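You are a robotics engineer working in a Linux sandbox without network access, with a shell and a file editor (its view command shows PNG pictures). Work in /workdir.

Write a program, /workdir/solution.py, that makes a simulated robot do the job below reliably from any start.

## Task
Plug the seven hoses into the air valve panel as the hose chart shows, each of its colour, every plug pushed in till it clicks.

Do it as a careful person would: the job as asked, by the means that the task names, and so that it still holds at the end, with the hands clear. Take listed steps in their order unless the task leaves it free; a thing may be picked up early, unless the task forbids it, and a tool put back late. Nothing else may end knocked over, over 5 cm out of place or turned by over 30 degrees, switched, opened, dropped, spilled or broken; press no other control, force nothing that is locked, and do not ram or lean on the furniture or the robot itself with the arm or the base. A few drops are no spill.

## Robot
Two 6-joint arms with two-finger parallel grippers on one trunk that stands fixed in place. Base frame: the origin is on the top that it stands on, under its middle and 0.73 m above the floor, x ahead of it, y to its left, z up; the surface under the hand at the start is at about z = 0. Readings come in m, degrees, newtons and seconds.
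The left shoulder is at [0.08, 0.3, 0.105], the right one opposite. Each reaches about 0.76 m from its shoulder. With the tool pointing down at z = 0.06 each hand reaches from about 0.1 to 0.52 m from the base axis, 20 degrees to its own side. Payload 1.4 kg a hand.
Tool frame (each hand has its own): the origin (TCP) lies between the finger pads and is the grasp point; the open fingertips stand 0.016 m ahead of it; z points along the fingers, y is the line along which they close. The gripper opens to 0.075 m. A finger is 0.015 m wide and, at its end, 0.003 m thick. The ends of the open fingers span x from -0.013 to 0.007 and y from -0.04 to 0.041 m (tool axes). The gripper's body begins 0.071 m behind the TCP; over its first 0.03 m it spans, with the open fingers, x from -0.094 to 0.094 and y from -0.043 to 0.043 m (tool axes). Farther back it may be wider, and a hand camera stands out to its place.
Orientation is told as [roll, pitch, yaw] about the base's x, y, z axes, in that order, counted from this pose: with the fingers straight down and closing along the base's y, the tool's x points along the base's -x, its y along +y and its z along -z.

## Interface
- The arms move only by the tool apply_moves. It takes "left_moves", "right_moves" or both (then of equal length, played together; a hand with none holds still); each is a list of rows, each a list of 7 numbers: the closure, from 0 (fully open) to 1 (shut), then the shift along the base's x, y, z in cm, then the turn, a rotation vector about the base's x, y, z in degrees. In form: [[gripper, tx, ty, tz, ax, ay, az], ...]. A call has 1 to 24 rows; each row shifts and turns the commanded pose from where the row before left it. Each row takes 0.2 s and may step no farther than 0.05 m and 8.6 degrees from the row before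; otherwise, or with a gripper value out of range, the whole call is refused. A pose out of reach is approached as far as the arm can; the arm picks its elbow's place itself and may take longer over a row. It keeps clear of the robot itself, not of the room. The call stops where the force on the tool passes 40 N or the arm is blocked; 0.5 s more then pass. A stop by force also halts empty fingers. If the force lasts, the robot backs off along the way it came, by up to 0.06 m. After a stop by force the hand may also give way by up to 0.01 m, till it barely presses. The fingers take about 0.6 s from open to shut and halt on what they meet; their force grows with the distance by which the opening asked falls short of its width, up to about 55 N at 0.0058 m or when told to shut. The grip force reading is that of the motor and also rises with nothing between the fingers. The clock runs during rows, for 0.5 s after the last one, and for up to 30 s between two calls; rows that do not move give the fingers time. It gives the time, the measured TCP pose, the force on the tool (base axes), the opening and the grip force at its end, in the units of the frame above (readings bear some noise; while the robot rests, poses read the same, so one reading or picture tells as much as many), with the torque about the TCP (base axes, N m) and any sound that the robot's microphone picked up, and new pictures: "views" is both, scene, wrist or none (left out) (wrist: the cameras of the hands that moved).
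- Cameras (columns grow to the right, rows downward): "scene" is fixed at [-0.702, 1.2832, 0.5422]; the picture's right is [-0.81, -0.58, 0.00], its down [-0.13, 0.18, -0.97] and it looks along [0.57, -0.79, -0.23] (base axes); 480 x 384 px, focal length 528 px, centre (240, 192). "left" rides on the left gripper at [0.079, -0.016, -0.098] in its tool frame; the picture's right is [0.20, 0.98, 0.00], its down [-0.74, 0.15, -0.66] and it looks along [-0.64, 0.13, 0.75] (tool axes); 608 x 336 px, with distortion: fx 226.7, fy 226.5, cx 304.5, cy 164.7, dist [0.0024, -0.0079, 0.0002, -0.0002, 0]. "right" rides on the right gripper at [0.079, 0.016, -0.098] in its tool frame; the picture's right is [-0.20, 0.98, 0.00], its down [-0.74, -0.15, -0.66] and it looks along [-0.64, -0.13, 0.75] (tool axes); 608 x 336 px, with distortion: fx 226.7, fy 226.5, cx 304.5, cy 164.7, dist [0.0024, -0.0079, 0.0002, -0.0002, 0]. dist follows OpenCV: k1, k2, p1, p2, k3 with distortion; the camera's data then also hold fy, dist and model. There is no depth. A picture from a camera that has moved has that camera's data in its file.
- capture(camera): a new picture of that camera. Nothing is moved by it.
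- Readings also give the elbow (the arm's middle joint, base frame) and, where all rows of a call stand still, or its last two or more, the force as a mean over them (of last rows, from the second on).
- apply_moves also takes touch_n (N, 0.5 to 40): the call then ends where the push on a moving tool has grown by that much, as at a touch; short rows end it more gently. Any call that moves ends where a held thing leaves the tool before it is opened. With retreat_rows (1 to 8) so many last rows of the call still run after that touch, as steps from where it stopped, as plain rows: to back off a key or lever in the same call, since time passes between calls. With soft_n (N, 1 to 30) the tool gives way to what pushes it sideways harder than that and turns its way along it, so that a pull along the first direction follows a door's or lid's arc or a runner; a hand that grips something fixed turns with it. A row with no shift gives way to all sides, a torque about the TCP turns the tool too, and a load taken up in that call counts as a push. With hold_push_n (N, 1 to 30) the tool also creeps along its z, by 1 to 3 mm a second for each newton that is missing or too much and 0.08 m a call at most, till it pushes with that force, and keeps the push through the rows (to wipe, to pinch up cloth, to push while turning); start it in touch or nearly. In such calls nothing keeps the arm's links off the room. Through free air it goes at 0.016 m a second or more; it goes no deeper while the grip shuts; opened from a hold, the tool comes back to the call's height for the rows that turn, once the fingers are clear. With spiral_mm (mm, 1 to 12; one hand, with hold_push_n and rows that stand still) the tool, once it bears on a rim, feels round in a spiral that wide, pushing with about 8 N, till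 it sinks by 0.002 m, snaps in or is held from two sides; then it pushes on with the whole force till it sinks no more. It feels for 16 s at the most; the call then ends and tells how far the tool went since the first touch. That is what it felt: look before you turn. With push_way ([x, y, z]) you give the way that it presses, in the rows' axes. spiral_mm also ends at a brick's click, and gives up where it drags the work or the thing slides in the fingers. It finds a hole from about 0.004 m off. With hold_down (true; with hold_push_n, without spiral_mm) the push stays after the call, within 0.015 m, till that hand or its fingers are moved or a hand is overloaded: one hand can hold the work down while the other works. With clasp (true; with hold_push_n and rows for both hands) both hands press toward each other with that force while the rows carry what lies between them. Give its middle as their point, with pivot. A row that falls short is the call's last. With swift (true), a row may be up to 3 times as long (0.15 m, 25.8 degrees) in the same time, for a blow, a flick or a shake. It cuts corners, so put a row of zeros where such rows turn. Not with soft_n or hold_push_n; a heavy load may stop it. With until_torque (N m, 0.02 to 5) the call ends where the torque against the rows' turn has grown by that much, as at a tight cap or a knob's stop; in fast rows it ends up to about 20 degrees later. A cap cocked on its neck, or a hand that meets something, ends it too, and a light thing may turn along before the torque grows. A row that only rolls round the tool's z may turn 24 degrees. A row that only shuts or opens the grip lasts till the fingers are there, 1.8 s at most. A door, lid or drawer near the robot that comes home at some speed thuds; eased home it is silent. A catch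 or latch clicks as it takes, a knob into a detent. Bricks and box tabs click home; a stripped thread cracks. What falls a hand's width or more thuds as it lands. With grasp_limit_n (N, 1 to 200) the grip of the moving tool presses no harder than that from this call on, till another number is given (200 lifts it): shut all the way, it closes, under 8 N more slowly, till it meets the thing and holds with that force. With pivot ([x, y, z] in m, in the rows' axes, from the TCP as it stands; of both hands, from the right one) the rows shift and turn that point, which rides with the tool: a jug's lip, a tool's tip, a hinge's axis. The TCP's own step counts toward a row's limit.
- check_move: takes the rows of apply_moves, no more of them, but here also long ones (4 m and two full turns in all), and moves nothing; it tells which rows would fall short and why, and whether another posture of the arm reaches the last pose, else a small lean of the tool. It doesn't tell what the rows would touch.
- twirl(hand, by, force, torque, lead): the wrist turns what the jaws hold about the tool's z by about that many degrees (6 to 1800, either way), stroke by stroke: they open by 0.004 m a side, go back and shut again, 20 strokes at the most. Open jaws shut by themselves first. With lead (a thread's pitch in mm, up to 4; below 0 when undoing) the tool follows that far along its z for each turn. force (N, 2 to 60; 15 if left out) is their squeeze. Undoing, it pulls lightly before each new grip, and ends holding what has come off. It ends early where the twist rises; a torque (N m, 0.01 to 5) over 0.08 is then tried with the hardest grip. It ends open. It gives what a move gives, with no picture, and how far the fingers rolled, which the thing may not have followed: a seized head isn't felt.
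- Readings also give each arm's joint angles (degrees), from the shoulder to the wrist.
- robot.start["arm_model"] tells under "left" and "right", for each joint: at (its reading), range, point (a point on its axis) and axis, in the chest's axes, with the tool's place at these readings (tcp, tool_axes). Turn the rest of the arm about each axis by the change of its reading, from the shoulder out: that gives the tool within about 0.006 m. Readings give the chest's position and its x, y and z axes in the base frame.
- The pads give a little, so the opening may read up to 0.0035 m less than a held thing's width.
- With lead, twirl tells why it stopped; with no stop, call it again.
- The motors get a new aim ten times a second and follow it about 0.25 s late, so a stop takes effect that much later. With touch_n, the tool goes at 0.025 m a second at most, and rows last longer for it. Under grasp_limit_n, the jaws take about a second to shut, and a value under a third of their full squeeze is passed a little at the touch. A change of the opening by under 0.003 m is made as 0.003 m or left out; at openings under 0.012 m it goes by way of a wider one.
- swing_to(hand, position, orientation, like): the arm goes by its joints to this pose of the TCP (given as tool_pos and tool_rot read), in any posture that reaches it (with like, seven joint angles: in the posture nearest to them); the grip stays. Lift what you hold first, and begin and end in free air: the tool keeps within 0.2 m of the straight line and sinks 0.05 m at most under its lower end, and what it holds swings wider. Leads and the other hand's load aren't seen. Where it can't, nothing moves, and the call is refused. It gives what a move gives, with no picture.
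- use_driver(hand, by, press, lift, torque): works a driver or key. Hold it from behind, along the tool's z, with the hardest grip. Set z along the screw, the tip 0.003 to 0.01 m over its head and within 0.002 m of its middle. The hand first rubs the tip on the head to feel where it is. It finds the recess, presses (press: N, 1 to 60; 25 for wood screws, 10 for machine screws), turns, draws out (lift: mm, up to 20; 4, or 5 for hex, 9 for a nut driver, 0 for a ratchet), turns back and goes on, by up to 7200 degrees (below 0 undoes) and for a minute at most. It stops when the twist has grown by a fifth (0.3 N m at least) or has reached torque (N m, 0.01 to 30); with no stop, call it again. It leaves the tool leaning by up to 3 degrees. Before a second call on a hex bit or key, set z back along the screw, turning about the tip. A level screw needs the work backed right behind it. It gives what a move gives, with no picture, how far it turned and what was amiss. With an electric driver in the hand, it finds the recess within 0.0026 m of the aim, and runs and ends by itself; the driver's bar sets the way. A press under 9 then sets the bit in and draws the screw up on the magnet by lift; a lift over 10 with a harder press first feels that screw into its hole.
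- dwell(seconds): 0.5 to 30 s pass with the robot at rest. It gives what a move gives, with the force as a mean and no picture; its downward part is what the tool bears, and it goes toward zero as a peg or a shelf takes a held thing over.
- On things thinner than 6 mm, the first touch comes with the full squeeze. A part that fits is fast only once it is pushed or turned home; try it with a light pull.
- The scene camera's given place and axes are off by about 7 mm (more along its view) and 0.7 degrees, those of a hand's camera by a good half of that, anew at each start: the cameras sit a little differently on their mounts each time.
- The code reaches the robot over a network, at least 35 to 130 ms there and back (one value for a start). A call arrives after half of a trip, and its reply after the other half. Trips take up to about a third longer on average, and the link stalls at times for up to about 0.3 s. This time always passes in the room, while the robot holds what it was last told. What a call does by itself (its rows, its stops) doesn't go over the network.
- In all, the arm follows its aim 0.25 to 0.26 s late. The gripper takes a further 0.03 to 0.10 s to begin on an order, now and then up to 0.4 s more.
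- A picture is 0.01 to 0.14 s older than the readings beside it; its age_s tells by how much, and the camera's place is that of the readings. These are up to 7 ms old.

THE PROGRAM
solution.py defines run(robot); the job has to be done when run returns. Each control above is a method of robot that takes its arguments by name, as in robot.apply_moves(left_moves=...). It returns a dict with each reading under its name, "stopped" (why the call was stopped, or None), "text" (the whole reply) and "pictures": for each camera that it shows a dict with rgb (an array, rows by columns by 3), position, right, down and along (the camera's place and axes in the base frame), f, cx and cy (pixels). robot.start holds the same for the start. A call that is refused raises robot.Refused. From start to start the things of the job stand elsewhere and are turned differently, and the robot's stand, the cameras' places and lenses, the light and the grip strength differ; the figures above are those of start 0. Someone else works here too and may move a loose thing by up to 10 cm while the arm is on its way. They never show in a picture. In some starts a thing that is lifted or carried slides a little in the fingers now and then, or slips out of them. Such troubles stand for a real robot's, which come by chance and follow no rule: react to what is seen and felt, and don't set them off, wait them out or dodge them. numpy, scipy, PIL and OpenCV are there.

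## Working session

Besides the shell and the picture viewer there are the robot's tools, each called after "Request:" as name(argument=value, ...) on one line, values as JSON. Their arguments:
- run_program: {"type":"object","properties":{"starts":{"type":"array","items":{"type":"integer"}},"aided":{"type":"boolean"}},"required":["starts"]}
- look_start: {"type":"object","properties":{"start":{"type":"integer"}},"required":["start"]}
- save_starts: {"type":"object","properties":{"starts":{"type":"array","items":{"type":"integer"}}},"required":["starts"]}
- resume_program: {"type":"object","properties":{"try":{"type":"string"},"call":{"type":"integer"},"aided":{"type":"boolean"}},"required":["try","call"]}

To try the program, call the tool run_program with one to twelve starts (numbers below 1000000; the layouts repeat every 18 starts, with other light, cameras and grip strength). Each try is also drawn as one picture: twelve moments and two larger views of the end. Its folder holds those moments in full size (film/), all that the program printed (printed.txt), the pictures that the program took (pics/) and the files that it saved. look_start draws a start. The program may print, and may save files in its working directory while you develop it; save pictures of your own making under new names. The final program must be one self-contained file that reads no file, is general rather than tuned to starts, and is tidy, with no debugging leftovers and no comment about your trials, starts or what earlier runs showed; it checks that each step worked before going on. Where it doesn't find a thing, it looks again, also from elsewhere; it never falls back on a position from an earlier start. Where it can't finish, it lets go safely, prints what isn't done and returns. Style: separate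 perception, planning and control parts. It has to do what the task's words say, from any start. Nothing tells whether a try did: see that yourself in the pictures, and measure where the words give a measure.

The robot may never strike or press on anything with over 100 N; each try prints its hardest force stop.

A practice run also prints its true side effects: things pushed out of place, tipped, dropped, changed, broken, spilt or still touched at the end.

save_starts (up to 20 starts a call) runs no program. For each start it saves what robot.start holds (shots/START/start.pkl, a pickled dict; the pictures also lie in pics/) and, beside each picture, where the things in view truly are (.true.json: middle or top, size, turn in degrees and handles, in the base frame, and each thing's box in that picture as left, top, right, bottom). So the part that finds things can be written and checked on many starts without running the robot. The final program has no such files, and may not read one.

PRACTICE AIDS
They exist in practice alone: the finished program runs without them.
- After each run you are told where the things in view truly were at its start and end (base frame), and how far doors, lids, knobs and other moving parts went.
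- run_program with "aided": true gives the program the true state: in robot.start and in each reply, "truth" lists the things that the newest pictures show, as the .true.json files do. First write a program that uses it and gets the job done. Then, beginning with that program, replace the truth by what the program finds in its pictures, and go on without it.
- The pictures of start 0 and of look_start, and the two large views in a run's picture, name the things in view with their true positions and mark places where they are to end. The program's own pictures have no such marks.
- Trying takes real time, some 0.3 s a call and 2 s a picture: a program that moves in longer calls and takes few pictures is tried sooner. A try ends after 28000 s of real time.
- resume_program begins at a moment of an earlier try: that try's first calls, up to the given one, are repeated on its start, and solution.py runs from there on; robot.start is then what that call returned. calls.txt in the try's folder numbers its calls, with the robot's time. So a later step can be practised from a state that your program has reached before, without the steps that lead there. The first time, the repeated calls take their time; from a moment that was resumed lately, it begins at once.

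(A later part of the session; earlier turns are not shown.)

```bash
cd /workdir; cat src/b_geometry.py
```

```text
# ======================================================================================
# Geometry
# ======================================================================================

def unit(v):
    return v / np.maximum(np.linalg.norm(v, axis=-1, keepdims=True), 1e-12)


def turn(rotvec):
    return cv2.Rodrigues(np.asarray(rotvec, float))[0]


def turn_between(R_from, R_to):
    return Rotation.from_matrix(R_to @ R_from.T).as_rotvec()


def heading(angle):
    return np.array([math.cos(angle), math.sin(angle), 0.0])


def skew(v):
    return np.array([[0, -v[2], v[1]], [v[2], 0, -v[0]], [-v[1], v[0], 0]])


@dataclass
class Pose:
    p: np.ndarray
    R: np.ndarray

    def __matmul__(self, other):
        return Pose(self.p + self.R @ other.p, self.R @ other.R)

    def inverse(self):
        return Pose(-self.R.T @ self.p, self.R.T)

    def apply(self, points):
        return np.asarray(points) @ self.R.T + self.p

    def local(self, points):
        return (np.asarray(points) - self.p) @ self.R

    def shifted(self, shift):
        return Pose(self.p + shift, self.R)

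    def moved(self, twist):
        return Pose(self.p + twist[:3], turn(twist[3:]) @ self.R)

    def twist_to(self, other):
        return np.r_[other.p - self.p, turn_between(self.R, other.R)]


def box_distance(points, boxes):
    """Signed distance from each point to each box (x0, x1, y0, y1, z0, z1)."""
    gap = np.maximum(boxes[:, 0::2] - points[:, None], points[:, None] - boxes[:, 1::2])
    return np.linalg.norm(np.maximum(gap, 0), axis=2) + np.minimum(gap.max(2), 0)


def first_hit(boxes, eye, rays):
    """How many ray lengths from the eye each ray first meets one of the boxes."""
    rays = np.where(np.abs(rays) < 1e-9, 1e-9, rays)[:, None]
    near, far = (boxes[:, 0::2] - eye) / rays, (boxes[:, 1::2] - eye) / rays
    enter, leave = np.minimum(near, far).max(2), np.maximum(near, far).min(2)
    return np.where((enter < leave) & (leave > 0), enter, np.inf).min(1)


def grid(*axes):
    return np.stack(np.meshgrid(*axes, indexing="ij"), -1).reshape(-1, len(axes))


def leaning(direction, lean):
    """Tool axes with the body side towards a heading and the fingers leaning that way."""
    return turn(UP * direction) @ turn([0, -lean, 0]) @ np.diag([-1.0, 1.0, -1.0])


def hose_curve(start, start_way, end, end_way, length):
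    """Points on a smooth curve of this length that leaves each end in the given direction."""
    t = np.linspace(0, 1, 25)[:, None]
    chord = (1 - t) ** 2 * (1 + 2 * t) * start + t ** 2 * (3 - 2 * t) * end
    bulge = 3 * t * (1 - t) * ((1 - t) * start_way + t * end_way)
    curves = chord + np.linspace(0.01, length, 30)[:, None, None] * bulge
    return curves[np.abs(np.linalg.norm(np.diff(curves, axis=1), axis=2).sum(1) - length).argmin()]


def panel_boxes(filled=(), shrink=0.0):
    """Everything solid on the plate, with the plugs in the filled sockets, in the panel's frame."""
    blocks = np.c_[BLOCKS, np.zeros(len(BLOCKS)), np.full(len(BLOCKS), BLOCK_TOP)]
    posts = [(x, y, 0.014, BLOCK_TOP + 0.009) for x, y in BUTTONS] + [(*SOCKETS[n], 0.008, 0.07) for n in filled]
    posts = [(x - half, x + half, y - half, y + half, 0, top) for x, y, half, top in posts]
    return np.vstack([blocks, FITTINGS, posts]) + shrink * np.array([1, -1, 1, -1, 0, -1])


class Kinematics:
    """Closed-form model of one arm: base yaw, three pitch joints, wrist yaw and roll."""

    UPPER, FORE, BEND, WRIST, HAND, ASIDE, SHOULDER = 0.264, 0.2522, 0.2402, 0.074, 0.1662, 0.044, 0.02

    def __init__(self, side, model, chest):
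        self.sign = 1 if side == "left" else -1
        self.base = np.array(chest) + [model["point"][0][0], model["point"][0][1], model["point"][1][2]]
        self.low, self.high = np.delete(np.array(model["range"]), 2, axis=0).T

    def chain(self, q):
        """The tool's pose, and a point on each joint's axis with that axis."""
        a = np.radians(q)
        out = heading(-self.sign * a[0])
        across = np.array([-out[1], out[0], 0.0])

        def pitched(angle):
            return math.sin(angle) * out + math.cos(angle) * UP

        shoulder = self.base + self.SHOULDER * out
        elbow = shoulder + self.UPPER * pitched(a[1])
        wrist = elbow + self.FORE * pitched(a[1] + a[2] - self.BEND)
        pitch, yaw, roll = a[1] + a[2] + a[3], self.sign * (a[4] - math.pi / 2), -self.sign * a[5]
        hub = wrist + self.WRIST * pitched(pitch)
        x0 = pitched(pitch + math.pi / 2)
        z = math.cos(yaw) * pitched(pitch) + math.sin(yaw) * across
        y0 = math.cos(yaw) * across - math.sin(yaw) * pitched(pitch)
        x = math.cos(roll) * x0 + math.sin(roll) * y0
        y = math.cos(roll) * y0 - math.sin(roll) * x0
        tool = Pose(hub + self.HAND * z + self.ASIDE * x, np.array([x, y, z]).T)
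        axes = np.array([-self.sign * UP, across, across, across, -self.sign * x0, -self.sign * z])
        return tool, np.array([self.base, shoulder, elbow, wrist, hub, hub]), axes

    def forward(self, q):
        return self.chain(q)[0]

    def inverse(self, tool):
        x, z = tool.R[:, 0], tool.R[:, 2]
        hub = tool.p - self.HAND * z - self.ASIDE * x - self.base
        swing = math.atan2(hub[1], hub[0])
        out = heading(swing)
        across = np.array([-out[1], out[0], 0.0])
        pitch = math.atan2(z @ out, z[2]) % (2 * math.pi)
        yaw = math.asin(max(-1.0, min(1.0, z @ across)))
        r = math.hypot(hub[0], hub[1]) - self.SHOULDER - self.WRIST * math.sin(pitch)
        h = hub[2] - self.WRIST * math.cos(pitch)
        cos_elbow = (r * r + h * h - self.UPPER ** 2 - self.FORE ** 2) / (2 * self.UPPER * self.FORE)
        if abs(cos_elbow) >= 1:
            return None
        bend = math.acos(cos_elbow)
        lift = math.atan2(r, h) - math.atan2(self.FORE * math.sin(bend), self.UPPER + self.FORE * cos_elbow)
        x0 = math.cos(pitch) * out - math.sin(pitch) * UP
        y0 = math.cos(yaw) * across - math.sin(yaw) * (math.sin(pitch) * out + math.cos(pitch) * UP)
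        roll = math.atan2(x @ y0, x @ x0)
        elbow = bend + self.BEND
        return np.degrees([-self.sign * swing, lift, elbow, pitch - lift - elbow,
                           self.sign * yaw + math.pi / 2, -self.sign * roll])

    def margin(self, q):
        """Degrees to the nearest joint limit or to the stretched elbow."""
        return float(min((q - self.low).min(), (self.high - q).min(), q[2] - 26))

    def gravity_torques(self, q):
        tool, at, axes = self.chain(q)
        masses = ((1, 1.3, (at[1] + at[2]) / 2), (2, 1.0, (at[2] + at[3]) / 2),
                  (3, 0.45, (at[3] + at[4]) / 2), (4, 1.0, at[4] + 0.05 * tool.R[:, 2]))
        torques = np.zeros(6)
        for link, mass, centre in masses:
            lever = centre - at[:link + 1]
            torques[:link + 1] += 9.81 * mass * (lever[:, 0] * axes[:link + 1, 1]
                                                 - lever[:, 1] * axes[:link + 1, 0])
        return torques


class View:
    """One picture with the lens and the pose (right, down, along) of its camera."""

    def __init__(self, picture):
        self.rgb = np.ascontiguousarray(picture["rgb"][..., :3])
        self.grey = cv2.GaussianBlur(self.rgb.astype(np.float32).mean(2), (0, 0), 0.5)
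        u, _, vt = np.linalg.svd(np.column_stack([picture["right"], picture["down"], picture["along"]]))
        self.pose = Pose(np.array(picture["position"], float), u @ vt)
        self.focal = np.array([picture["f"], picture.get("fy", picture["f"])])
        self.centre = np.array([picture["cx"], picture["cy"]])
        self.dist = np.array(picture.get("dist", np.zeros(5)), float)
        self.size = np.array(self.grey.shape[::-1])
        self.horizon = np.full(self.grey.shape, np.inf)
        red, green, blue = cv2.GaussianBlur(self.rgb.astype(np.float32), (0, 0), 0.5).transpose(2, 0, 1)
        tints = np.array([red - 1.2 * green, green - 1.2 * blue, blue - np.maximum(red, 0.6 * green)])
        # From 0 to 1, how surely a pixel has each of the hoses' colours.
        self.colours = np.clip(tints / (np.array([red, green, blue]) + 12) / 0.42, 0, 1)

    def at(self, pose):
        other = copy.copy(self)
        other.pose = pose
        return other

    def cut_off(self, horizon):
        """This view with nothing shown beyond the given distance at each pixel."""
        other = copy.copy(self)
        other.horizon = np.minimum(self.horizon, horizon)
        return other

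    def behind(self, frame, boxes):
        """This view without what the boxes, given in that frame, hide."""
        width, height = self.size // 2
        rays = self.rays(grid(np.arange(height), np.arange(width))[:, ::-1] * 2 + 0.5) @ frame.R
        distance = first_hit(boxes, frame.local(self.pose.p), rays).reshape(height, width)
        return self.cut_off(np.kron(distance, np.ones((2, 2))) + 0.003)

    def of(self, colour):
        """This view without what hoses of the other colours hide."""
        others = np.delete(self.colours, COLOURS.index(colour), axis=0).max(0)
        return self.cut_off(np.where(others > 0.6, 0, np.inf))

    def _distortion(self, x, y):
        k1, k2, p1, p2, k3 = self.dist
        r2 = np.minimum(x * x + y * y, 4.0)
        gain = r2 * (k1 + r2 * (k2 + r2 * k3))
        return (x * gain + 2 * p1 * x * y + p2 * (r2 + 2 * x * x),
                y * gain + 2 * p2 * x * y + p1 * (r2 + 2 * y * y))

    def project(self, points):
        local = self.pose.local(points)
        depth = np.maximum(local[..., 2], 1e-3)
        x, y = np.clip(local[..., 0] / depth, -20, 20), np.clip(local[..., 1] / depth, -20, 20)
        dx, dy = self._distortion(x, y)
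        return np.stack([x + dx, y + dy], -1) * self.focal + self.centre

    def rays(self, pixels):
        seen = (np.asarray(pixels, float) - self.centre) / self.focal
        x, y = seen[..., 0], seen[..., 1]
        for _ in range(4):
            dx, dy = self._distortion(x, y)
            x, y = seen[..., 0] - dx, seen[..., 1] - dy
        return unit(np.stack([x, y, np.ones_like(x)], -1) @ self.pose.R.T)

    def on_level(self, pixels, z):
        rays = self.rays(pixels)
        return self.pose.p + rays * ((z - self.pose.p[2]) / np.minimum(rays[..., 2], -1e-3))[..., None]

    def depth(self, points):
        return self.pose.local(points)[..., 2]

    def shows(self, points, border=3):
        """Which points lie in the picture and are not known to be hidden."""
        pixels = self.project(points)
        inside = ((pixels >= border) & (pixels <= self.size - 1 - border)).all(-1)
        index = np.clip(np.rint(pixels), 0, self.size - 1).astype(int)
        near = np.linalg.norm(points - self.pose.p, axis=-1) < self.horizon[index[..., 1], index[..., 0]]
        return inside & near & (self.depth(points) > 0.02)

    def sample(self, image, points):
        pixels = self.project(points)
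        return map_coordinates(image, [pixels[..., 1], pixels[..., 0]], order=1, mode="nearest")
```

```bash
cd /workdir; cat src/c_track.py
```

```text
# ======================================================================================
# Perception: edges, the gripper and the panel
# ======================================================================================

def edge_normals(view, points, tangents, outward):
    """Picture positions of edge points and the unit normals that point outward there."""
    pixels = view.project(points)
    along = view.project(points + 1e-4 * tangents) - pixels
    normals = unit(np.stack([-along[:, 1], along[:, 0]], 1))
    side = ((view.project(points + 1e-4 * outward) - pixels) * normals).sum(1)
    return pixels, normals * np.where(side < 0, -1, 1)[:, None]


def find_edges(image, pixels, normals, reach):
    """Offset and strength of the steepest rise of the image along each normal."""
    steps = np.arange(-reach - 1, reach + 1.01, 0.5)
    along = np.stack([-normals[:, 1], normals[:, 0]], 1)
    line = pixels[:, None] + steps[:, None] * normals[:, None]
    profile = sum(map_coordinates(image, (line + k * along[:, None]).T[::-1], order=1, mode="nearest").T
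                  for k in (-0.7, 0.0, 0.7)) / 3
    slope = profile[:, 2:] - profile[:, :-2]
    best = (slope[:, 1:-1] * (1 - 0.4 * (steps[2:-2] / reach) ** 2)).argmax(1) + 1
    before, peak, after = (slope[np.arange(len(slope)), best + k] for k in (-1, 0, 1))
    fraction = np.clip(0.5 * (before - after) / np.minimum(before - 2 * peak + after, -1e-6), -1, 1)
    return steps[best + 1] + 0.5 * fraction, peak * (np.abs(fraction) < 1)


def best_shift(image, pixels, normals, reach, cap):
    """The shift of the whole outline that lays it on the most rising edges."""
    smooth = cv2.GaussianBlur(image, (0, 0), 1.2)
    gy, gx = np.gradient(smooth)
    shifts = grid(*[np.arange(-reach, reach + 1, 1 if reach < 10 else 2)] * 2)
    spots = np.clip(np.rint(pixels).astype(int) + shifts[:, None], 0, np.array(image.shape[::-1]) - 1)
    x, y = spots[..., 0], spots[..., 1]
    rise = gx[y, x] * normals[:, 0] + gy[y, x] * normals[:, 1]
    return shifts[np.clip(rise, -cap, cap).sum(1).argmax()]


def robust_step(residual, x, prior_information, scale, noise):
    """A few Gauss-Newton steps on pixel residuals; also returns what the picture alone tells."""
    steps = np.eye(len(x)) * 1e-6
    errors = residual(x)
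    jacobian = np.stack([(residual(x + step) - errors) / 1e-6 for step in steps], 1)
    change = np.zeros(len(x))
    for _ in range(6):
        weights = 1 / (1 + ((errors + jacobian @ change) / scale) ** 2) ** 2 / noise ** 2
        information = jacobian.T @ (weights[:, None] * jacobian)
        change = -np.linalg.solve(information + prior_information,
                                  jacobian.T @ (weights * errors) + prior_information @ x)
    return x + change, information, errors + jacobian @ change


def fit_camera(view, image, outline, covariance, reaches, least_rise, shift_reach):
    """Moves the camera so that a known outline falls on the picture's edges.

    outline(view) gives points, tangents and the directions in which the image gets brighter.
    Returns the twist, its information, and which outline points found their edge.
    """
    prior, twist = np.linalg.inv(covariance), np.zeros(6)
    information, matched = np.zeros((6, 6)), np.zeros(0, bool)
    for reach in (None,) * (shift_reach > 3) + tuple(reaches):
        current = view.at(view.pose.moved(twist))
        points, tangents, outward = outline(current)
        if len(points) < 12:
            return twist, np.zeros((6, 6)), np.zeros(len(points), bool)
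        pixels, normals = edge_normals(current, points, tangents, outward)
        if reach is None:
            found = np.ones(len(points), bool)
            targets = pixels + best_shift(image, pixels, normals, shift_reach, least_rise)
        else:
            offsets, rise = find_edges(image, pixels, normals, reach)
            found, targets = rise > least_rise, pixels + offsets[:, None] * normals

        def residual(t):
            return ((view.at(view.pose.moved(t)).project(points) - targets) * normals).sum(1)[found]

        scale = 50.0 if reach is None else 0.35 * reach + 0.1
        twist, information, errors = robust_step(residual, twist, prior, scale, 20.0 if reach is None else 0.7)
        matched = found.copy()
        matched[found] = np.abs(errors) < 0.7
    return twist, information, matched


def finger_outline(side, opening):
    """Edge points of both fingers in the tool frame."""
    mirror = np.array([1, 1 if side == "left" else -1, 1])
    points, tangents, outward = [], [], []
    for sign, corners in zip((-1, 1), FINGER_OUTLINES):
        corners = corners + [0, sign * opening / 2, 0]
        inner = corners.mean(0)
        for k, (a, b) in enumerate(zip(corners, corners[1:])):
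            count = {1: 3, 2: 1}.get(k, 10)
            for t in np.arange(1, count + 1) / (count + 1):
                points.append(a + t * (b - a))
                tangents.append(unit(b - a))
                outward.append(points[-1] - inner)
    return np.array(points) * mirror, np.array(tangents) * mirror, np.array(outward) * mirror


def gripper_horizon(view, side, opening):
    """Zero at the pixels that the gripper covers; the view's pose is given in the tool frame."""
    mirror = np.array([1, 1 if side == "left" else -1, 1])
    roots = (np.array([(-10, -24, -100), (-60, 0, -70)]), np.array([(8, 23, -100), (8, -36, -80), (-3, -36, -66),
                                                                    (-60, 0, -66)]))
    shapes = [np.vstack([corners, root * MM]) + [0, sign * opening / 2, 0]
              for sign, corners, root in zip((-1, 1), FINGER_OUTLINES, roots)]
    shapes.append(np.array([(-25, -46, -66), (-25, 46, -66), (8, 46, -100), (8, -46, -100)]) * MM)
    mask = np.zeros(view.grey.shape, np.uint8)
    for shape in shapes:
        cv2.fillPoly(mask, [np.rint(view.project(shape * mirror)).astype(np.int32)], 1)
    return np.where(cv2.dilate(mask, np.ones((3, 3), np.uint8)) > 0, 0, np.inf)


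def panel_outline(eye, filled=()):
    """Edge points of the panel that an eye at this place in the panel's frame can see."""
    points, tangents, outward = [], [], []
    for rectangle in (*BLOCKS, PLATE):
        is_plate = rectangle is PLATE
        for k, level in enumerate(rectangle):
            axis, sign = k // 2, 2 * (k % 2) - 1
            if is_plate and (k == 0 or (eye[axis] - level) * sign > 0):
                continue
            start, end = rectangle[2 - 2 * axis:4 - 2 * axis]
            for t in np.arange(start + 0.005, end - 0.004, 0.009):
                point = np.array([level, level, PLATE_TOP if is_plate else BLOCK_TOP])
                point[1 - axis] = t
                points.append(point)
                tangents.append(np.eye(3)[1 - axis])
                outward.append(np.eye(3)[axis] * (sign if is_plate else -sign))
    radial = np.array([heading(a) for a in np.arange(12) * math.pi / 6])
    around = np.cross(UP, radial)
    for number, place in SOCKETS.items():
        if number not in filled:
            ring = np.r_[place, COLLAR_MID] + COLLAR_RING * radial
            normals = unit(np.cross(around, ring - eye))
            normals *= np.sign((normals * radial).sum(1))[:, None]
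            points += list(ring + COLLAR_ROUND * normals)
            tangents += list(around)
            outward += list(normals)
    points = np.array(points)
    seen = first_hit(panel_boxes(filled, 0.0008), eye, points - eye) >= 1
    return points[seen], np.array(tangents)[seen], np.array(outward)[seen]


def track_panel(view, covariance, filled=()):
    """Corrects a view, given in the panel's frame, by the panel's edges."""
    covered = (view.colours.max(0) > 0.5) | (view.horizon == 0)
    view = view.cut_off(np.where(cv2.dilate(covered.astype(np.uint8), np.ones((5, 5), np.uint8)), 0, np.inf))

    def outline(current):
        points, tangents, outward = panel_outline(current.pose.p, filled)
        keep = current.shows(points)
        return points[keep], tangents[keep], outward[keep]

    distance = max(np.linalg.norm(view.pose.p), 0.12)
    spread = math.sqrt(np.trace(covariance[:3, :3]) / distance ** 2 + np.trace(covariance[3:, 3:]))
    shift_reach = int(min(2 * spread * view.focal[0], 36))
    reaches = (8, 6, 4, 3, 2, 2) if shift_reach > 12 else (4, 3, 2, 2)
    return fit_camera(view, view.grey, outline, covariance, reaches, 7.0, shift_reach)


def search_panel(view):
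    """The panel's likeliest x, y and yaw in one view, with a score, by its light blocks on the dark plate."""
    cell, corner, shape, half = 0.004, np.array([-0.1, -0.75]), (230, 375), 56
    level = grid(corner[0] + cell * np.arange(shape[0]), corner[1] + cell * np.arange(shape[1]), [BLOCK_TOP])
    light = view.sample(np.log(view.grey + 10), level).reshape(shape)
    shown = view.shows(level).reshape(shape).astype(np.float32)
    mean = cv2.GaussianBlur(light * shown, (0, 0), 8) / (cv2.GaussianBlur(shown, (0, 0), 8) + 1e-3)
    light = np.clip(light - mean, -0.2, 0.2) * shown
    offsets = grid(*[cell * np.arange(-half, half + 1)] * 2, [0.0])
    holes = cKDTree(np.vstack([*SOCKETS.values(), BUTTONS]))
    best = (0.0, None)
    for yaw in np.radians(np.arange(-32, 33, 4)):
        local = offsets @ turn(UP * yaw)
        inside = box_distance(local, np.c_[np.vstack([PLATE, BLOCKS]), [[-1, 1]] * (len(BLOCKS) + 1)]) < 0
        bright = inside[:, 1:].any(1) & (holes.query(local[:, :2])[0] > 0.008)
        pattern = (bright - bright[inside[:, 0]].mean()) * inside[:, 0]
        scores = cv2.matchTemplate(light, pattern.reshape(2 * half + 1, -1).astype(np.float32), cv2.TM_CCORR)
        if scores.max() > best[0]:
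            place = corner + cell * (np.array(np.unravel_index(scores.argmax(), scores.shape)) + half)
            best = (float(scores.max()), np.r_[place, yaw])
    return best


def find_chart_dots(view, panel):
    """Where green spots of the right size lie behind the panel, in its frame."""
    red, green, blue = view.rgb.astype(float).transpose(2, 0, 1)
    mask = (green > 1.35 * red + 5) & (green > 1.15 * blue) & (view.horizon > 0)
    _, _, stats, centres = cv2.connectedComponentsWithStats(mask.astype(np.uint8))
    places = view.on_level(centres[1:], DOT_HEIGHT)
    areas = stats[1:, cv2.CC_STAT_AREA] * (view.depth(places) / view.focal[0]) ** 2
    return [dot for dot, area in zip(panel.local(places), areas)
            if 1.5e-4 < area < 9e-4 and PLATE[1] < dot[0] < 0.4 and abs(dot[1]) < 0.5]


class Calibration:
    """Kalman filter for where the panel, the tools and the hand cameras truly are.

    Its state: the panel's x, y and yaw, and for each arm the joints' offsets, their sag under
    gravity, the camera's place on its mount, a shift of the whole arm, and a rest that fades as
    the arm moves on.
    """

    SPREADS = np.r_[[0.03] * 6, [0.002] * 6, [0.003] * 3, [0.006] * 3, [0.003] * 3, [0.0004] * 3, [0.0025] * 6]
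    OFFSET, SAG, MOUNT = slice(0, 6), slice(6, 12), slice(12, 18)
    SHIFT, DRIFT, SLACK = slice(18, 21), slice(21, 24), slice(24, 30)

    def __init__(self, kinematics, mounts):
        self.kinematics, self.mounts = kinematics, mounts
        self.state = np.zeros(3 + 2 * len(self.SPREADS))
        self.covariance = np.diag(np.r_[np.zeros(3), self.SPREADS, self.SPREADS] ** 2)
        self.last_q = {}
        for side, arm in kinematics.items():
            # In the middle of its reach an arm reads its position well, whatever its joints' offsets.
            middle = Pose(arm.base * [1, 1, 0] + [0.33, 0, 0.11], np.diag([-1.0, 1.0, -1.0]))
            _, at, axes = arm.chain(arm.inverse(middle))
            mix = np.eye(len(self.state))
            mix[self._span(side), self._span(side)][self.SHIFT, self.OFFSET] = -np.cross(axes, middle.p - at).T
            self.covariance = mix @ self.covariance @ mix.T

    def _span(self, side):
        first = 3 + SIDES.index(side) * len(self.SPREADS)
        return slice(first, first + len(self.SPREADS))

    @property
    def panel(self):
        return Pose(np.r_[self.state[:2], 0.0], turn(UP * self.state[2]))

    def mount(self, side):
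        return self.mounts[side].moved(self.state[self._span(side)][self.MOUNT])

    def _joint_error(self, side, q):
        x = self.state[self._span(side)]
        return np.degrees(x[self.OFFSET] + x[self.SLACK] + x[self.SAG] * self.kinematics[side].gravity_torques(q))

    def _shift(self, side):
        x = self.state[self._span(side)]
        return x[self.SHIFT] + x[self.DRIFT]

    def tool(self, side, q):
        """The tool's true pose at these joint readings."""
        return self.kinematics[side].forward(q + self._joint_error(side, q)).shifted(self._shift(side))

    def joints(self, side, tool):
        """The joint readings at which the tool truly has this pose, or None."""
        q = self.kinematics[side].inverse(tool.shifted(-self._shift(side)))
        return None if q is None else q - self._joint_error(side, q - self._joint_error(side, q))

    def margin(self, side, tool):
        """Degrees that the joints keep from their limits at this pose; quick and rough."""
        q = self.kinematics[side].inverse(tool.shifted(-self._shift(side)))
        offsets = np.degrees(self.state[self._span(side)][self.OFFSET])
        return -90.0 if q is None else self.kinematics[side].margin(q - offsets)

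    def camera(self, side, q):
        return self.tool(side, q) @ self.mount(side)

    def arm_moved(self, side, q):
        travel = np.abs(q - self.last_q.get(side, q)).max()
        self.last_q[side] = q
        rest = np.arange(self.DRIFT.start, self.SLACK.stop)
        index, keep = self._span(side).start + rest, math.exp(-travel / 30)
        self.state[index] *= keep
        self.covariance[index] *= keep
        self.covariance[:, index] *= keep
        self.covariance[index, index] += (1 - keep ** 2) * self.SPREADS[rest] ** 2

    def place_panel(self, place):
        """Starts the panel's estimate anew."""
        self.state[:3] = place
        self.covariance[:3], self.covariance[:, :3] = 0, 0
        self.covariance[:3, :3] = np.diag([0.025, 0.025, 0.05]) ** 2

    def _update(self, jacobian, twist, information, floor):
        """Takes in a fitted twist; the fit had this filter's own spread as its prior."""
        spread = jacobian @ self.covariance @ jacobian.T
        evidence = (information + np.linalg.inv(spread)) @ twist
        soften = np.linalg.inv(np.eye(6) + information @ np.diag(np.repeat(floor, 3) ** 2))
        information, evidence = soften @ information, soften @ evidence
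        gain = self.covariance @ jacobian.T @ np.linalg.inv(np.eye(6) + information @ spread)
        self.state += gain @ evidence
        self.covariance -= gain @ information @ jacobian @ self.covariance
        self.covariance = (self.covariance + self.covariance.T) / 2

    def see_fingers(self, side, view, opening):
        """Learns the camera's place on its mount from the open fingers."""
        jacobian = np.zeros((6, len(self.state)))
        jacobian[:, self._span(side)][:, self.MOUNT] = np.eye(6)
        spread = jacobian @ self.covariance @ jacobian.T
        outline, mount = finger_outline(side, opening), self.mount(side)
        image = 250 * np.log(view.grey + 150)
        starts = [np.zeros(6)] + [s * np.sqrt(np.diag(spread)) * (np.arange(6) == k)
                                  for k in range(3) for s in (-1.5, 1.5)]
        fits = []
        for start in starts:
            twist, _, matched = fit_camera(view.at(mount.moved(start)), image, lambda _: outline, spread,
                                           (12, 8, 5, 3, 2), 6.0, 0)
            fits.append((matched.mean(), start + twist))
            if matched.mean() > 0.85:
                break
        share, twist = max(fits, key=lambda fit: fit[0])
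        if share < 0.6:
            return False
        _, information, _ = fit_camera(view.at(mount.moved(twist)), image, lambda _: outline, spread, (2,), 6.0, 0)
        self._update(jacobian, twist, information, (1e-4, 1e-3))
        return True

    def see_panel(self, side, q, view, filled):
        """Learns from the panel's edges in a hand camera's picture; returns how many matched."""
        panel, tool, camera = self.panel, self.tool(side, q), self.camera(side, q)
        _, at, axes = self.kinematics[side].chain(q)
        by_joint = np.vstack([np.cross(axes, camera.p - at).T, axes.T])
        jacobian = np.zeros((6, len(self.state)))
        jacobian[:2, :2] = -np.eye(2)
        jacobian[:, 2] = -np.r_[np.cross(UP, camera.p - panel.p), UP]
        jacobian[:, self._span(side)] = np.hstack([
            by_joint, by_joint * self.kinematics[side].gravity_torques(q), np.kron(np.eye(2), tool.R),
            np.eye(6)[:, :3], np.eye(6)[:, :3], by_joint])
        jacobian = np.kron(np.eye(2), panel.R.T) @ jacobian
        spread = jacobian @ self.covariance @ jacobian.T
        twist, information, matched = track_panel(view.at(panel.inverse() @ camera), spread, filled)
        if matched.sum() < 45 or matched.mean() < 0.45:
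            return 0
        self._update(jacobian, twist, information, (1e-4, 4e-4))
        return int(matched.sum())
```

```bash
cd /workdir; cat src/d_plug.py src/g_arm.py
```

```text
# ======================================================================================
# Perception: plugs and hoses
# ======================================================================================

def plug_pose(centre, axis):
    """A plug's frame: z from the hose towards the stem, x as far up as it can be."""
    z = unit(np.asarray(axis, float))
    y = unit(np.cross(z, UP if abs(z[2]) < 0.95 else [1.0, 0.0, 0.0]))
    return Pose(np.asarray(centre, float), np.column_stack([np.cross(y, z), y, z]))


def plug_outline(view, pose):
    """Points (in the plug's frame) on the outline of its coloured part, with tangents and normals."""
    ring = np.array([heading(a) for a in np.radians(np.arange(30, 390, 60))]) / math.cos(math.pi / 6)
    corners = np.vstack([ring * radius + UP * z for radius, z in BODY_RINGS])
    pixels = view.project(pose.apply(corners))
    hull = cv2.convexHull(pixels.astype(np.float32), returnPoints=False)[:, 0]
    points, tangents = [], []
    for a, b in zip(hull, np.roll(hull, -1)):
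        count = int(np.linalg.norm(corners[b] - corners[a]) / 0.0018 + 0.5)
        points += [corners[a] + (corners[b] - corners[a]) * (k + 0.5) / count for k in range(count)]
        tangents += [unit(corners[b] - corners[a])] * count
    points, tangents = np.array(points), np.array(tangents)
    eye = pose.local(view.pose.p)
    aside = unit(np.cross(UP, eye))
    front = points[:, 2] > 0
    clear = np.abs(points @ aside) > np.where(front, (STEM_RADIUS + 0.0006) * (eye[2] > -0.2 * np.linalg.norm(eye)),
                                              CONE_RADII[0] + 0.0006)
    points, tangents = points[clear], tangents[clear]
    outward = points.copy()
    if abs(unit(eye)[2]) < 0.6:
        for sign in (-1, 1):
            root, end = sign * aside * CONE_RADII[0] - UP * BODY_HALF, sign * aside * CONE_RADII[1] + UP * CONE_END
            cone = root + np.outer((0.5, 0.65, 0.8), end - root)
            points, tangents = np.vstack([points, cone]), np.vstack([tangents, [unit(end - root)] * 3])
            outward = np.vstack([outward, [sign * aside] * 3])
    return points, tangents, outward


def colour_midpoints(view, pixels, normals):
    """How far along each normal the colour is half way between those on both sides of an edge."""
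    steps = np.arange(-2, 2.01, 0.5)
    line = (pixels[:, None] + steps[:, None] * normals[:, None]).astype(np.float32)
    profile = cv2.remap(view.rgb, line[..., 0], line[..., 1], cv2.INTER_LINEAR,
                        borderMode=cv2.BORDER_REPLICATE).astype(float)
    across = profile[:, -1] - profile[:, 0]
    share = ((profile - profile[:, :1]) * across[:, None]).sum(2) / ((across ** 2).sum(1)[:, None] + 1)
    return np.clip(2.25 - 0.5 * np.clip(share, 0, 1).sum(1), -1, 1)


def fit_plug(views, colour, guess, spread, reaches=(4, 3, 2, 2), about=0.0):
    """Fits the plug's outline to one or more views.

    spread is the guess's standard error in the plug's own frame: a shift, then a turn about a
    point on its axis. A seventh unknown lets the outline swell, as it does in a blurred picture.
    Returns the pose and the share of its outline that met an edge.
    """
    prior, x = np.diag(1 / np.r_[spread, 0.5] ** 2), np.zeros(7)
    channel = COLOURS.index(colour)

    def pose_at(t):
        R = turn(t[3:6])
        return guess @ Pose(t[:3] + about * (UP - R[:, 2]), R)

    for reach in reaches:
        pose, marks, count = pose_at(x), [], 0
        for view in views:
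            points, tangents, outward = plug_outline(view, pose)
            world = pose.apply(points)
            keep = view.shows(world)
            if not keep.any():
                continue
            pixels, normals = edge_normals(view, world[keep], tangents[keep] @ pose.R.T, -outward[keep] @ pose.R.T)
            offsets, rise = find_edges(view.colours[channel], pixels, normals, reach)
            offsets += colour_midpoints(view, pixels + offsets[:, None] * normals, normals)
            found = rise > 0.1
            marks.append((view, points[keep][found], (pixels + offsets[:, None] * normals)[found], normals[found]))
            count += keep.sum()
        if sum(len(mark[1]) for mark in marks) < 8:
            return guess, 0.0

        def residual(t):
            moved = pose_at(t)
            return np.concatenate([((view.project(moved.apply(points)) - targets) * normals).sum(1)
                                   for view, points, targets, normals in marks]) + t[6]

        x, _, errors = robust_step(residual, x, prior, 0.5 * reach + 0.2, 0.5)
    return pose_at(x), float((np.abs(errors) < 0.7).sum() / max(count, 20))


@dataclass(eq=False)
class Plug:
    colour: str
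    pose: Pose
    score: float = 1.0

    @property
    def axis(self):
        return self.pose.R[:, 2]

    @property
    def rear(self):
        return self.pose.apply(UP * CONE_END)

    @property
    def lies_flat(self):
        return self.pose.p[2] < 0.011 and abs(self.axis[2]) < 0.25


def fullness(view, colour, points, radius):
    """The mean colour in a square of this half-size around each point."""
    table = cv2.integral(view.colours[COLOURS.index(colour)])
    pixels, half = view.project(points) + 0.5, radius * view.focal[0] / np.maximum(view.depth(points), 0.02)
    return sum(sx * sy * map_coordinates(table, [pixels[:, 1] + sy * half, pixels[:, 0] + sx * half],
                                         order=1, mode="nearest")
               for sx in (-1, 1) for sy in (-1, 1)) / (2 * half) ** 2


# Places along and beside a plug's axis, with the weight of the colour there.
PLUG_PATTERN = np.array([(z, s, 1.0) for z in (-10, -5, 0, 5, 10) for s in (-4.5, 0, 4.5)]
                        + [(z, 0, 1.5) for z in (-15, -19, -23, -27)]
                        + [(z, s, -1.0) for z in (-10, -5, 0, 5, 10) for s in (-9.5, 9.5)]
                        + [(z, s, -1.0) for z in (-20, -25) for s in (-7.5, 7.5)]
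                        + [(z, s, -1.2) for z in (15.5, 19) for s in (-4, 0, 4)]) * [MM, MM, 1]


def plug_scores(views, colour, centres, axes):
    """How well a plug at each centre (rows) and along each axis (columns) suits the views; at most 1."""
    along, beside, weight = PLUG_PATTERN.T
    signed = np.array([np.maximum(weight, 0), np.maximum(-weight, 0)]).T
    coloured, seen = 0.0, 0.0
    for view in views:
        ray = unit(centres - view.pose.p)[:, None]
        aside = np.cross(axes, ray)
        slant = np.abs((axes * ray).sum(2)) / np.maximum(np.linalg.norm(aside, axis=2), 0.3)
        reach = along + (along > BODY_HALF) * BODY_FLAT * slant[..., None]
        points = (centres[:, None, None] + reach[..., None] * axes[:, None]
                  + beside[:, None] * unit(aside)[:, :, None])
        shown = view.shows(points)
        coloured = coloured + (view.sample(view.colours[COLOURS.index(colour)], points) * shown) @ signed
        seen = seen + shown @ signed
    share = coloured / np.maximum(seen, 0.75 * min(len(views), 2) * signed.sum(0))
    return share[..., 0] - coloured[..., 1] / np.maximum(seen[..., 1], 1)


def pick_plugs(views, colour, centres, axes, spread):
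    """The plugs among these centres and axes, best first."""
    if not len(centres):
        return []
    plugs = []
    scores = np.vstack([plug_scores(views, colour, centres[k:k + 200], axes) for k in range(0, len(centres), 200)])
    while scores.max() > 0.6:
        row, column = np.unravel_index(scores.argmax(), scores.shape)
        pose, share = fit_plug(views, colour, plug_pose(centres[row], axes[column]), spread)
        if share > 0.45:
            plugs.append(Plug(colour, pose, (share + scores.max()) / 2))
        gap = centres - centres[row]
        gap -= np.clip(gap @ axes[column], -0.015, 0.015)[:, None] * axes[column]
        scores[np.linalg.norm(gap, axis=1) < (0.009 if share > 0.45 else 0.004)] = 0
    return plugs


def shows_well(view, points):
    """Which points the view shows near and steeply enough to find a plug there."""
    rays = points - view.pose.p
    return view.shows(points) & (np.linalg.norm(rays, axis=-1) < np.minimum(0.42, -2.4 * rays[..., 2]))


def plug_coloured(view, colour, points):
    """Which points lie, in this view, on something of this colour that is as thick as a plug."""
    thick = view.sample(view.colours[COLOURS.index(colour)], points) > 0.5
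    thick[thick] = fullness(view, colour, points[thick], 0.004) > 0.75
    return thick


def find_lying_plugs(view, colour, allowed):
    """Plugs that lie on the table, from one view; allowed(points) tells where they can be."""
    view, offsets = view.of(colour), np.arange(-0.38, 0.38, 0.002)
    centres = grid(view.pose.p[0] + offsets, view.pose.p[1] + offsets, [BODY_FLAT])
    centres = centres[shows_well(view, centres)]
    centres = centres[plug_coloured(view, colour, centres)]
    axes = np.array([heading(a) for a in np.radians(np.arange(0, 360, 12))])
    return pick_plugs([view], colour, centres[allowed(centres)], axes, (0.0005, 0.003, 0.003, 0.15, 0.02, 0.4))


def find_plugs(views, colour, allowed, middle, radius):
    """Plugs in any posture around a point, from several views."""
    views, offsets = [view.of(colour) for view in views], np.arange(-radius, radius, 0.003)
    centres = grid(middle[0] + offsets, middle[1] + offsets, np.arange(0.006, 0.1, 0.003))
    for_it, against = np.zeros((2, len(centres)), int)
    for view in views:
        shown, thick = view.shows(centres), plug_coloured(view, colour, centres)
        for_it, against = for_it + (shown & thick), against + (shown & ~thick)
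        keep = against <= len(views) // 4
        centres, for_it, against = centres[keep], for_it[keep], against[keep]
    centres = centres[for_it >= 2 + against]
    centres = centres[allowed(centres)]
    count = np.arange(130) + 0.5
    rise, around = 1.6 * count / len(count) - 1, 2.39996 * count
    axes = np.c_[np.sqrt(1 - rise ** 2) * np.cos(around), np.sqrt(1 - rise ** 2) * np.sin(around), rise]
    return pick_plugs(views, colour, centres[::len(centres) // 1200 + 1], axes, (0.003,) * 3 + (0.25, 0.25, 0.4))


# ======================================================================================
# Control
# ======================================================================================

def read_pose(reply, side):
    R = Rotation.from_euler("xyz", reply[side + "_tool_rot"], degrees=True).as_matrix()
    return Pose(np.array(reply[side + "_tool_pos"]), R @ np.diag([-1.0, 1.0, -1.0]))


def line(start, end, step=0.03, angle=0.11):
    """Poses on the straight way to the end, without the start."""
    twist = start.twist_to(end)
    count = max(1, math.ceil(np.linalg.norm(twist[:3]) / step), math.ceil(np.linalg.norm(twist[3:]) / angle))
    return [start.moved(twist * k / count) for k in range(1, count + 1)]


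class Arm:
    """Moves one tool to true poses; each joint is led by as much as its friction holds it back."""

    FRICTION = np.array([0.36, 0.68, 0.98, 0.95, 0.5, 0.55])
    STIFFNESS = np.radians([80.0, 80.0, 80.0, 10.0, 10.0, 10.0])

    def __init__(self, robot, side, calibration):
        self.robot, self.side, self.calibration = robot, side, calibration
        self.kinematics = calibration.kinematics[side]
        self.lead, self.load, self.closure = np.zeros(6), np.zeros(6), 0.0
        self._read(robot.start)
        self.goal = self.q

    def _read(self, reply):
        self.reply = reply
        self.q = self.kinematics.inverse(read_pose(reply, self.side))
        self.width = reply[self.side + "_grip_width"]
        self.force = np.array(reply[self.side + "_contact_force"])
        self.calibration.arm_moved(self.side, self.q)

    @property
    def tool(self):
        return self.calibration.tool(self.side, self.q)

    def _rows(self, path, loads):
        """Rows that lead the joints along a path, with the aim and the lead that they end on."""
        rows, lead, last = [], self.lead, self.goal
        aim = self.kinematics.forward(last + lead + self.load)
        for q, load in zip(path, loads):
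            lead = np.clip(lead + 8 * (q - last), -self.FRICTION, self.FRICTION)
            last = q
            for pose in line(aim, self.kinematics.forward(q + lead + load), 0.048, 0.145):
                twist = aim.twist_to(pose)
                rows.append([self.closure, *(twist[:3] * 100), *np.degrees(twist[3:])])
                aim = pose
        return rows, lead

    def load_for(self, q, point, force):
        """How far the joints' aims must lie ahead for the tool to press with a force at a point."""
        _, at, axes = self.kinematics.chain(q)
        return np.cross(axes, point - at) @ force / self.STIFFNESS

    def send(self, rows, **options):
        moves = {self.side + "_moves": [[float(v) for v in row] for row in rows]}
        self._read(self.robot.apply_moves(**moves, **options))
        return self.reply

    def still(self, count=1):
        return [[self.closure, 0, 0, 0, 0, 0, 0]] * count

    def follow(self, path, loads=None, rest=2, touching=False, **options):
        """Runs through joint readings; returns why it was stopped, or None.

        In free air it starts from where the arm is; in touch, from where it was last aimed.
        """
        if not touching:
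            self.goal = self.q
        loads = [np.zeros(6)] * len(path) if loads is None else loads
        rows, self.lead = self._rows(path, loads)
        rows += self.still(rest)
        self.goal, self.load = path[-1], loads[-1]
        for first in range(0, len(rows), 24):
            stopped = self.send(rows[first:first + 24], **options)["stopped"]
            if stopped:
                self.goal, self.load = self.q, np.zeros(6)
                if "now the measured one" in stopped:
                    self.lead = np.zeros(6)
                return stopped
        return None

    def move(self, poses, **options):
        return self.follow([self.calibration.joints(self.side, pose) for pose in poses], **options)

    def settle(self, pose, tolerance=0.0005, tries=4):
        """Corrects until the tool rests at the pose; returns the distance left."""
        for _ in range(tries):
            twist = self.tool.twist_to(pose)
            if np.linalg.norm(twist[:3]) < tolerance and np.linalg.norm(twist[3:]) < 20 * tolerance:
                break
            self.move([pose])
        return np.linalg.norm(self.tool.p - pose.p)

    def grip(self, opening, **options):
        self.closure = 1 - opening / FULL_OPENING
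        self.send(self.still(), **options)

    def look(self):
        view = View(self.robot.capture(camera=self.side)["pictures"][self.side])
        view.blocked = gripper_mask(view.at(self.calibration.mount(self.side)), self.side, self.width)
        return view.at(self.calibration.camera(self.side, self.q))
```

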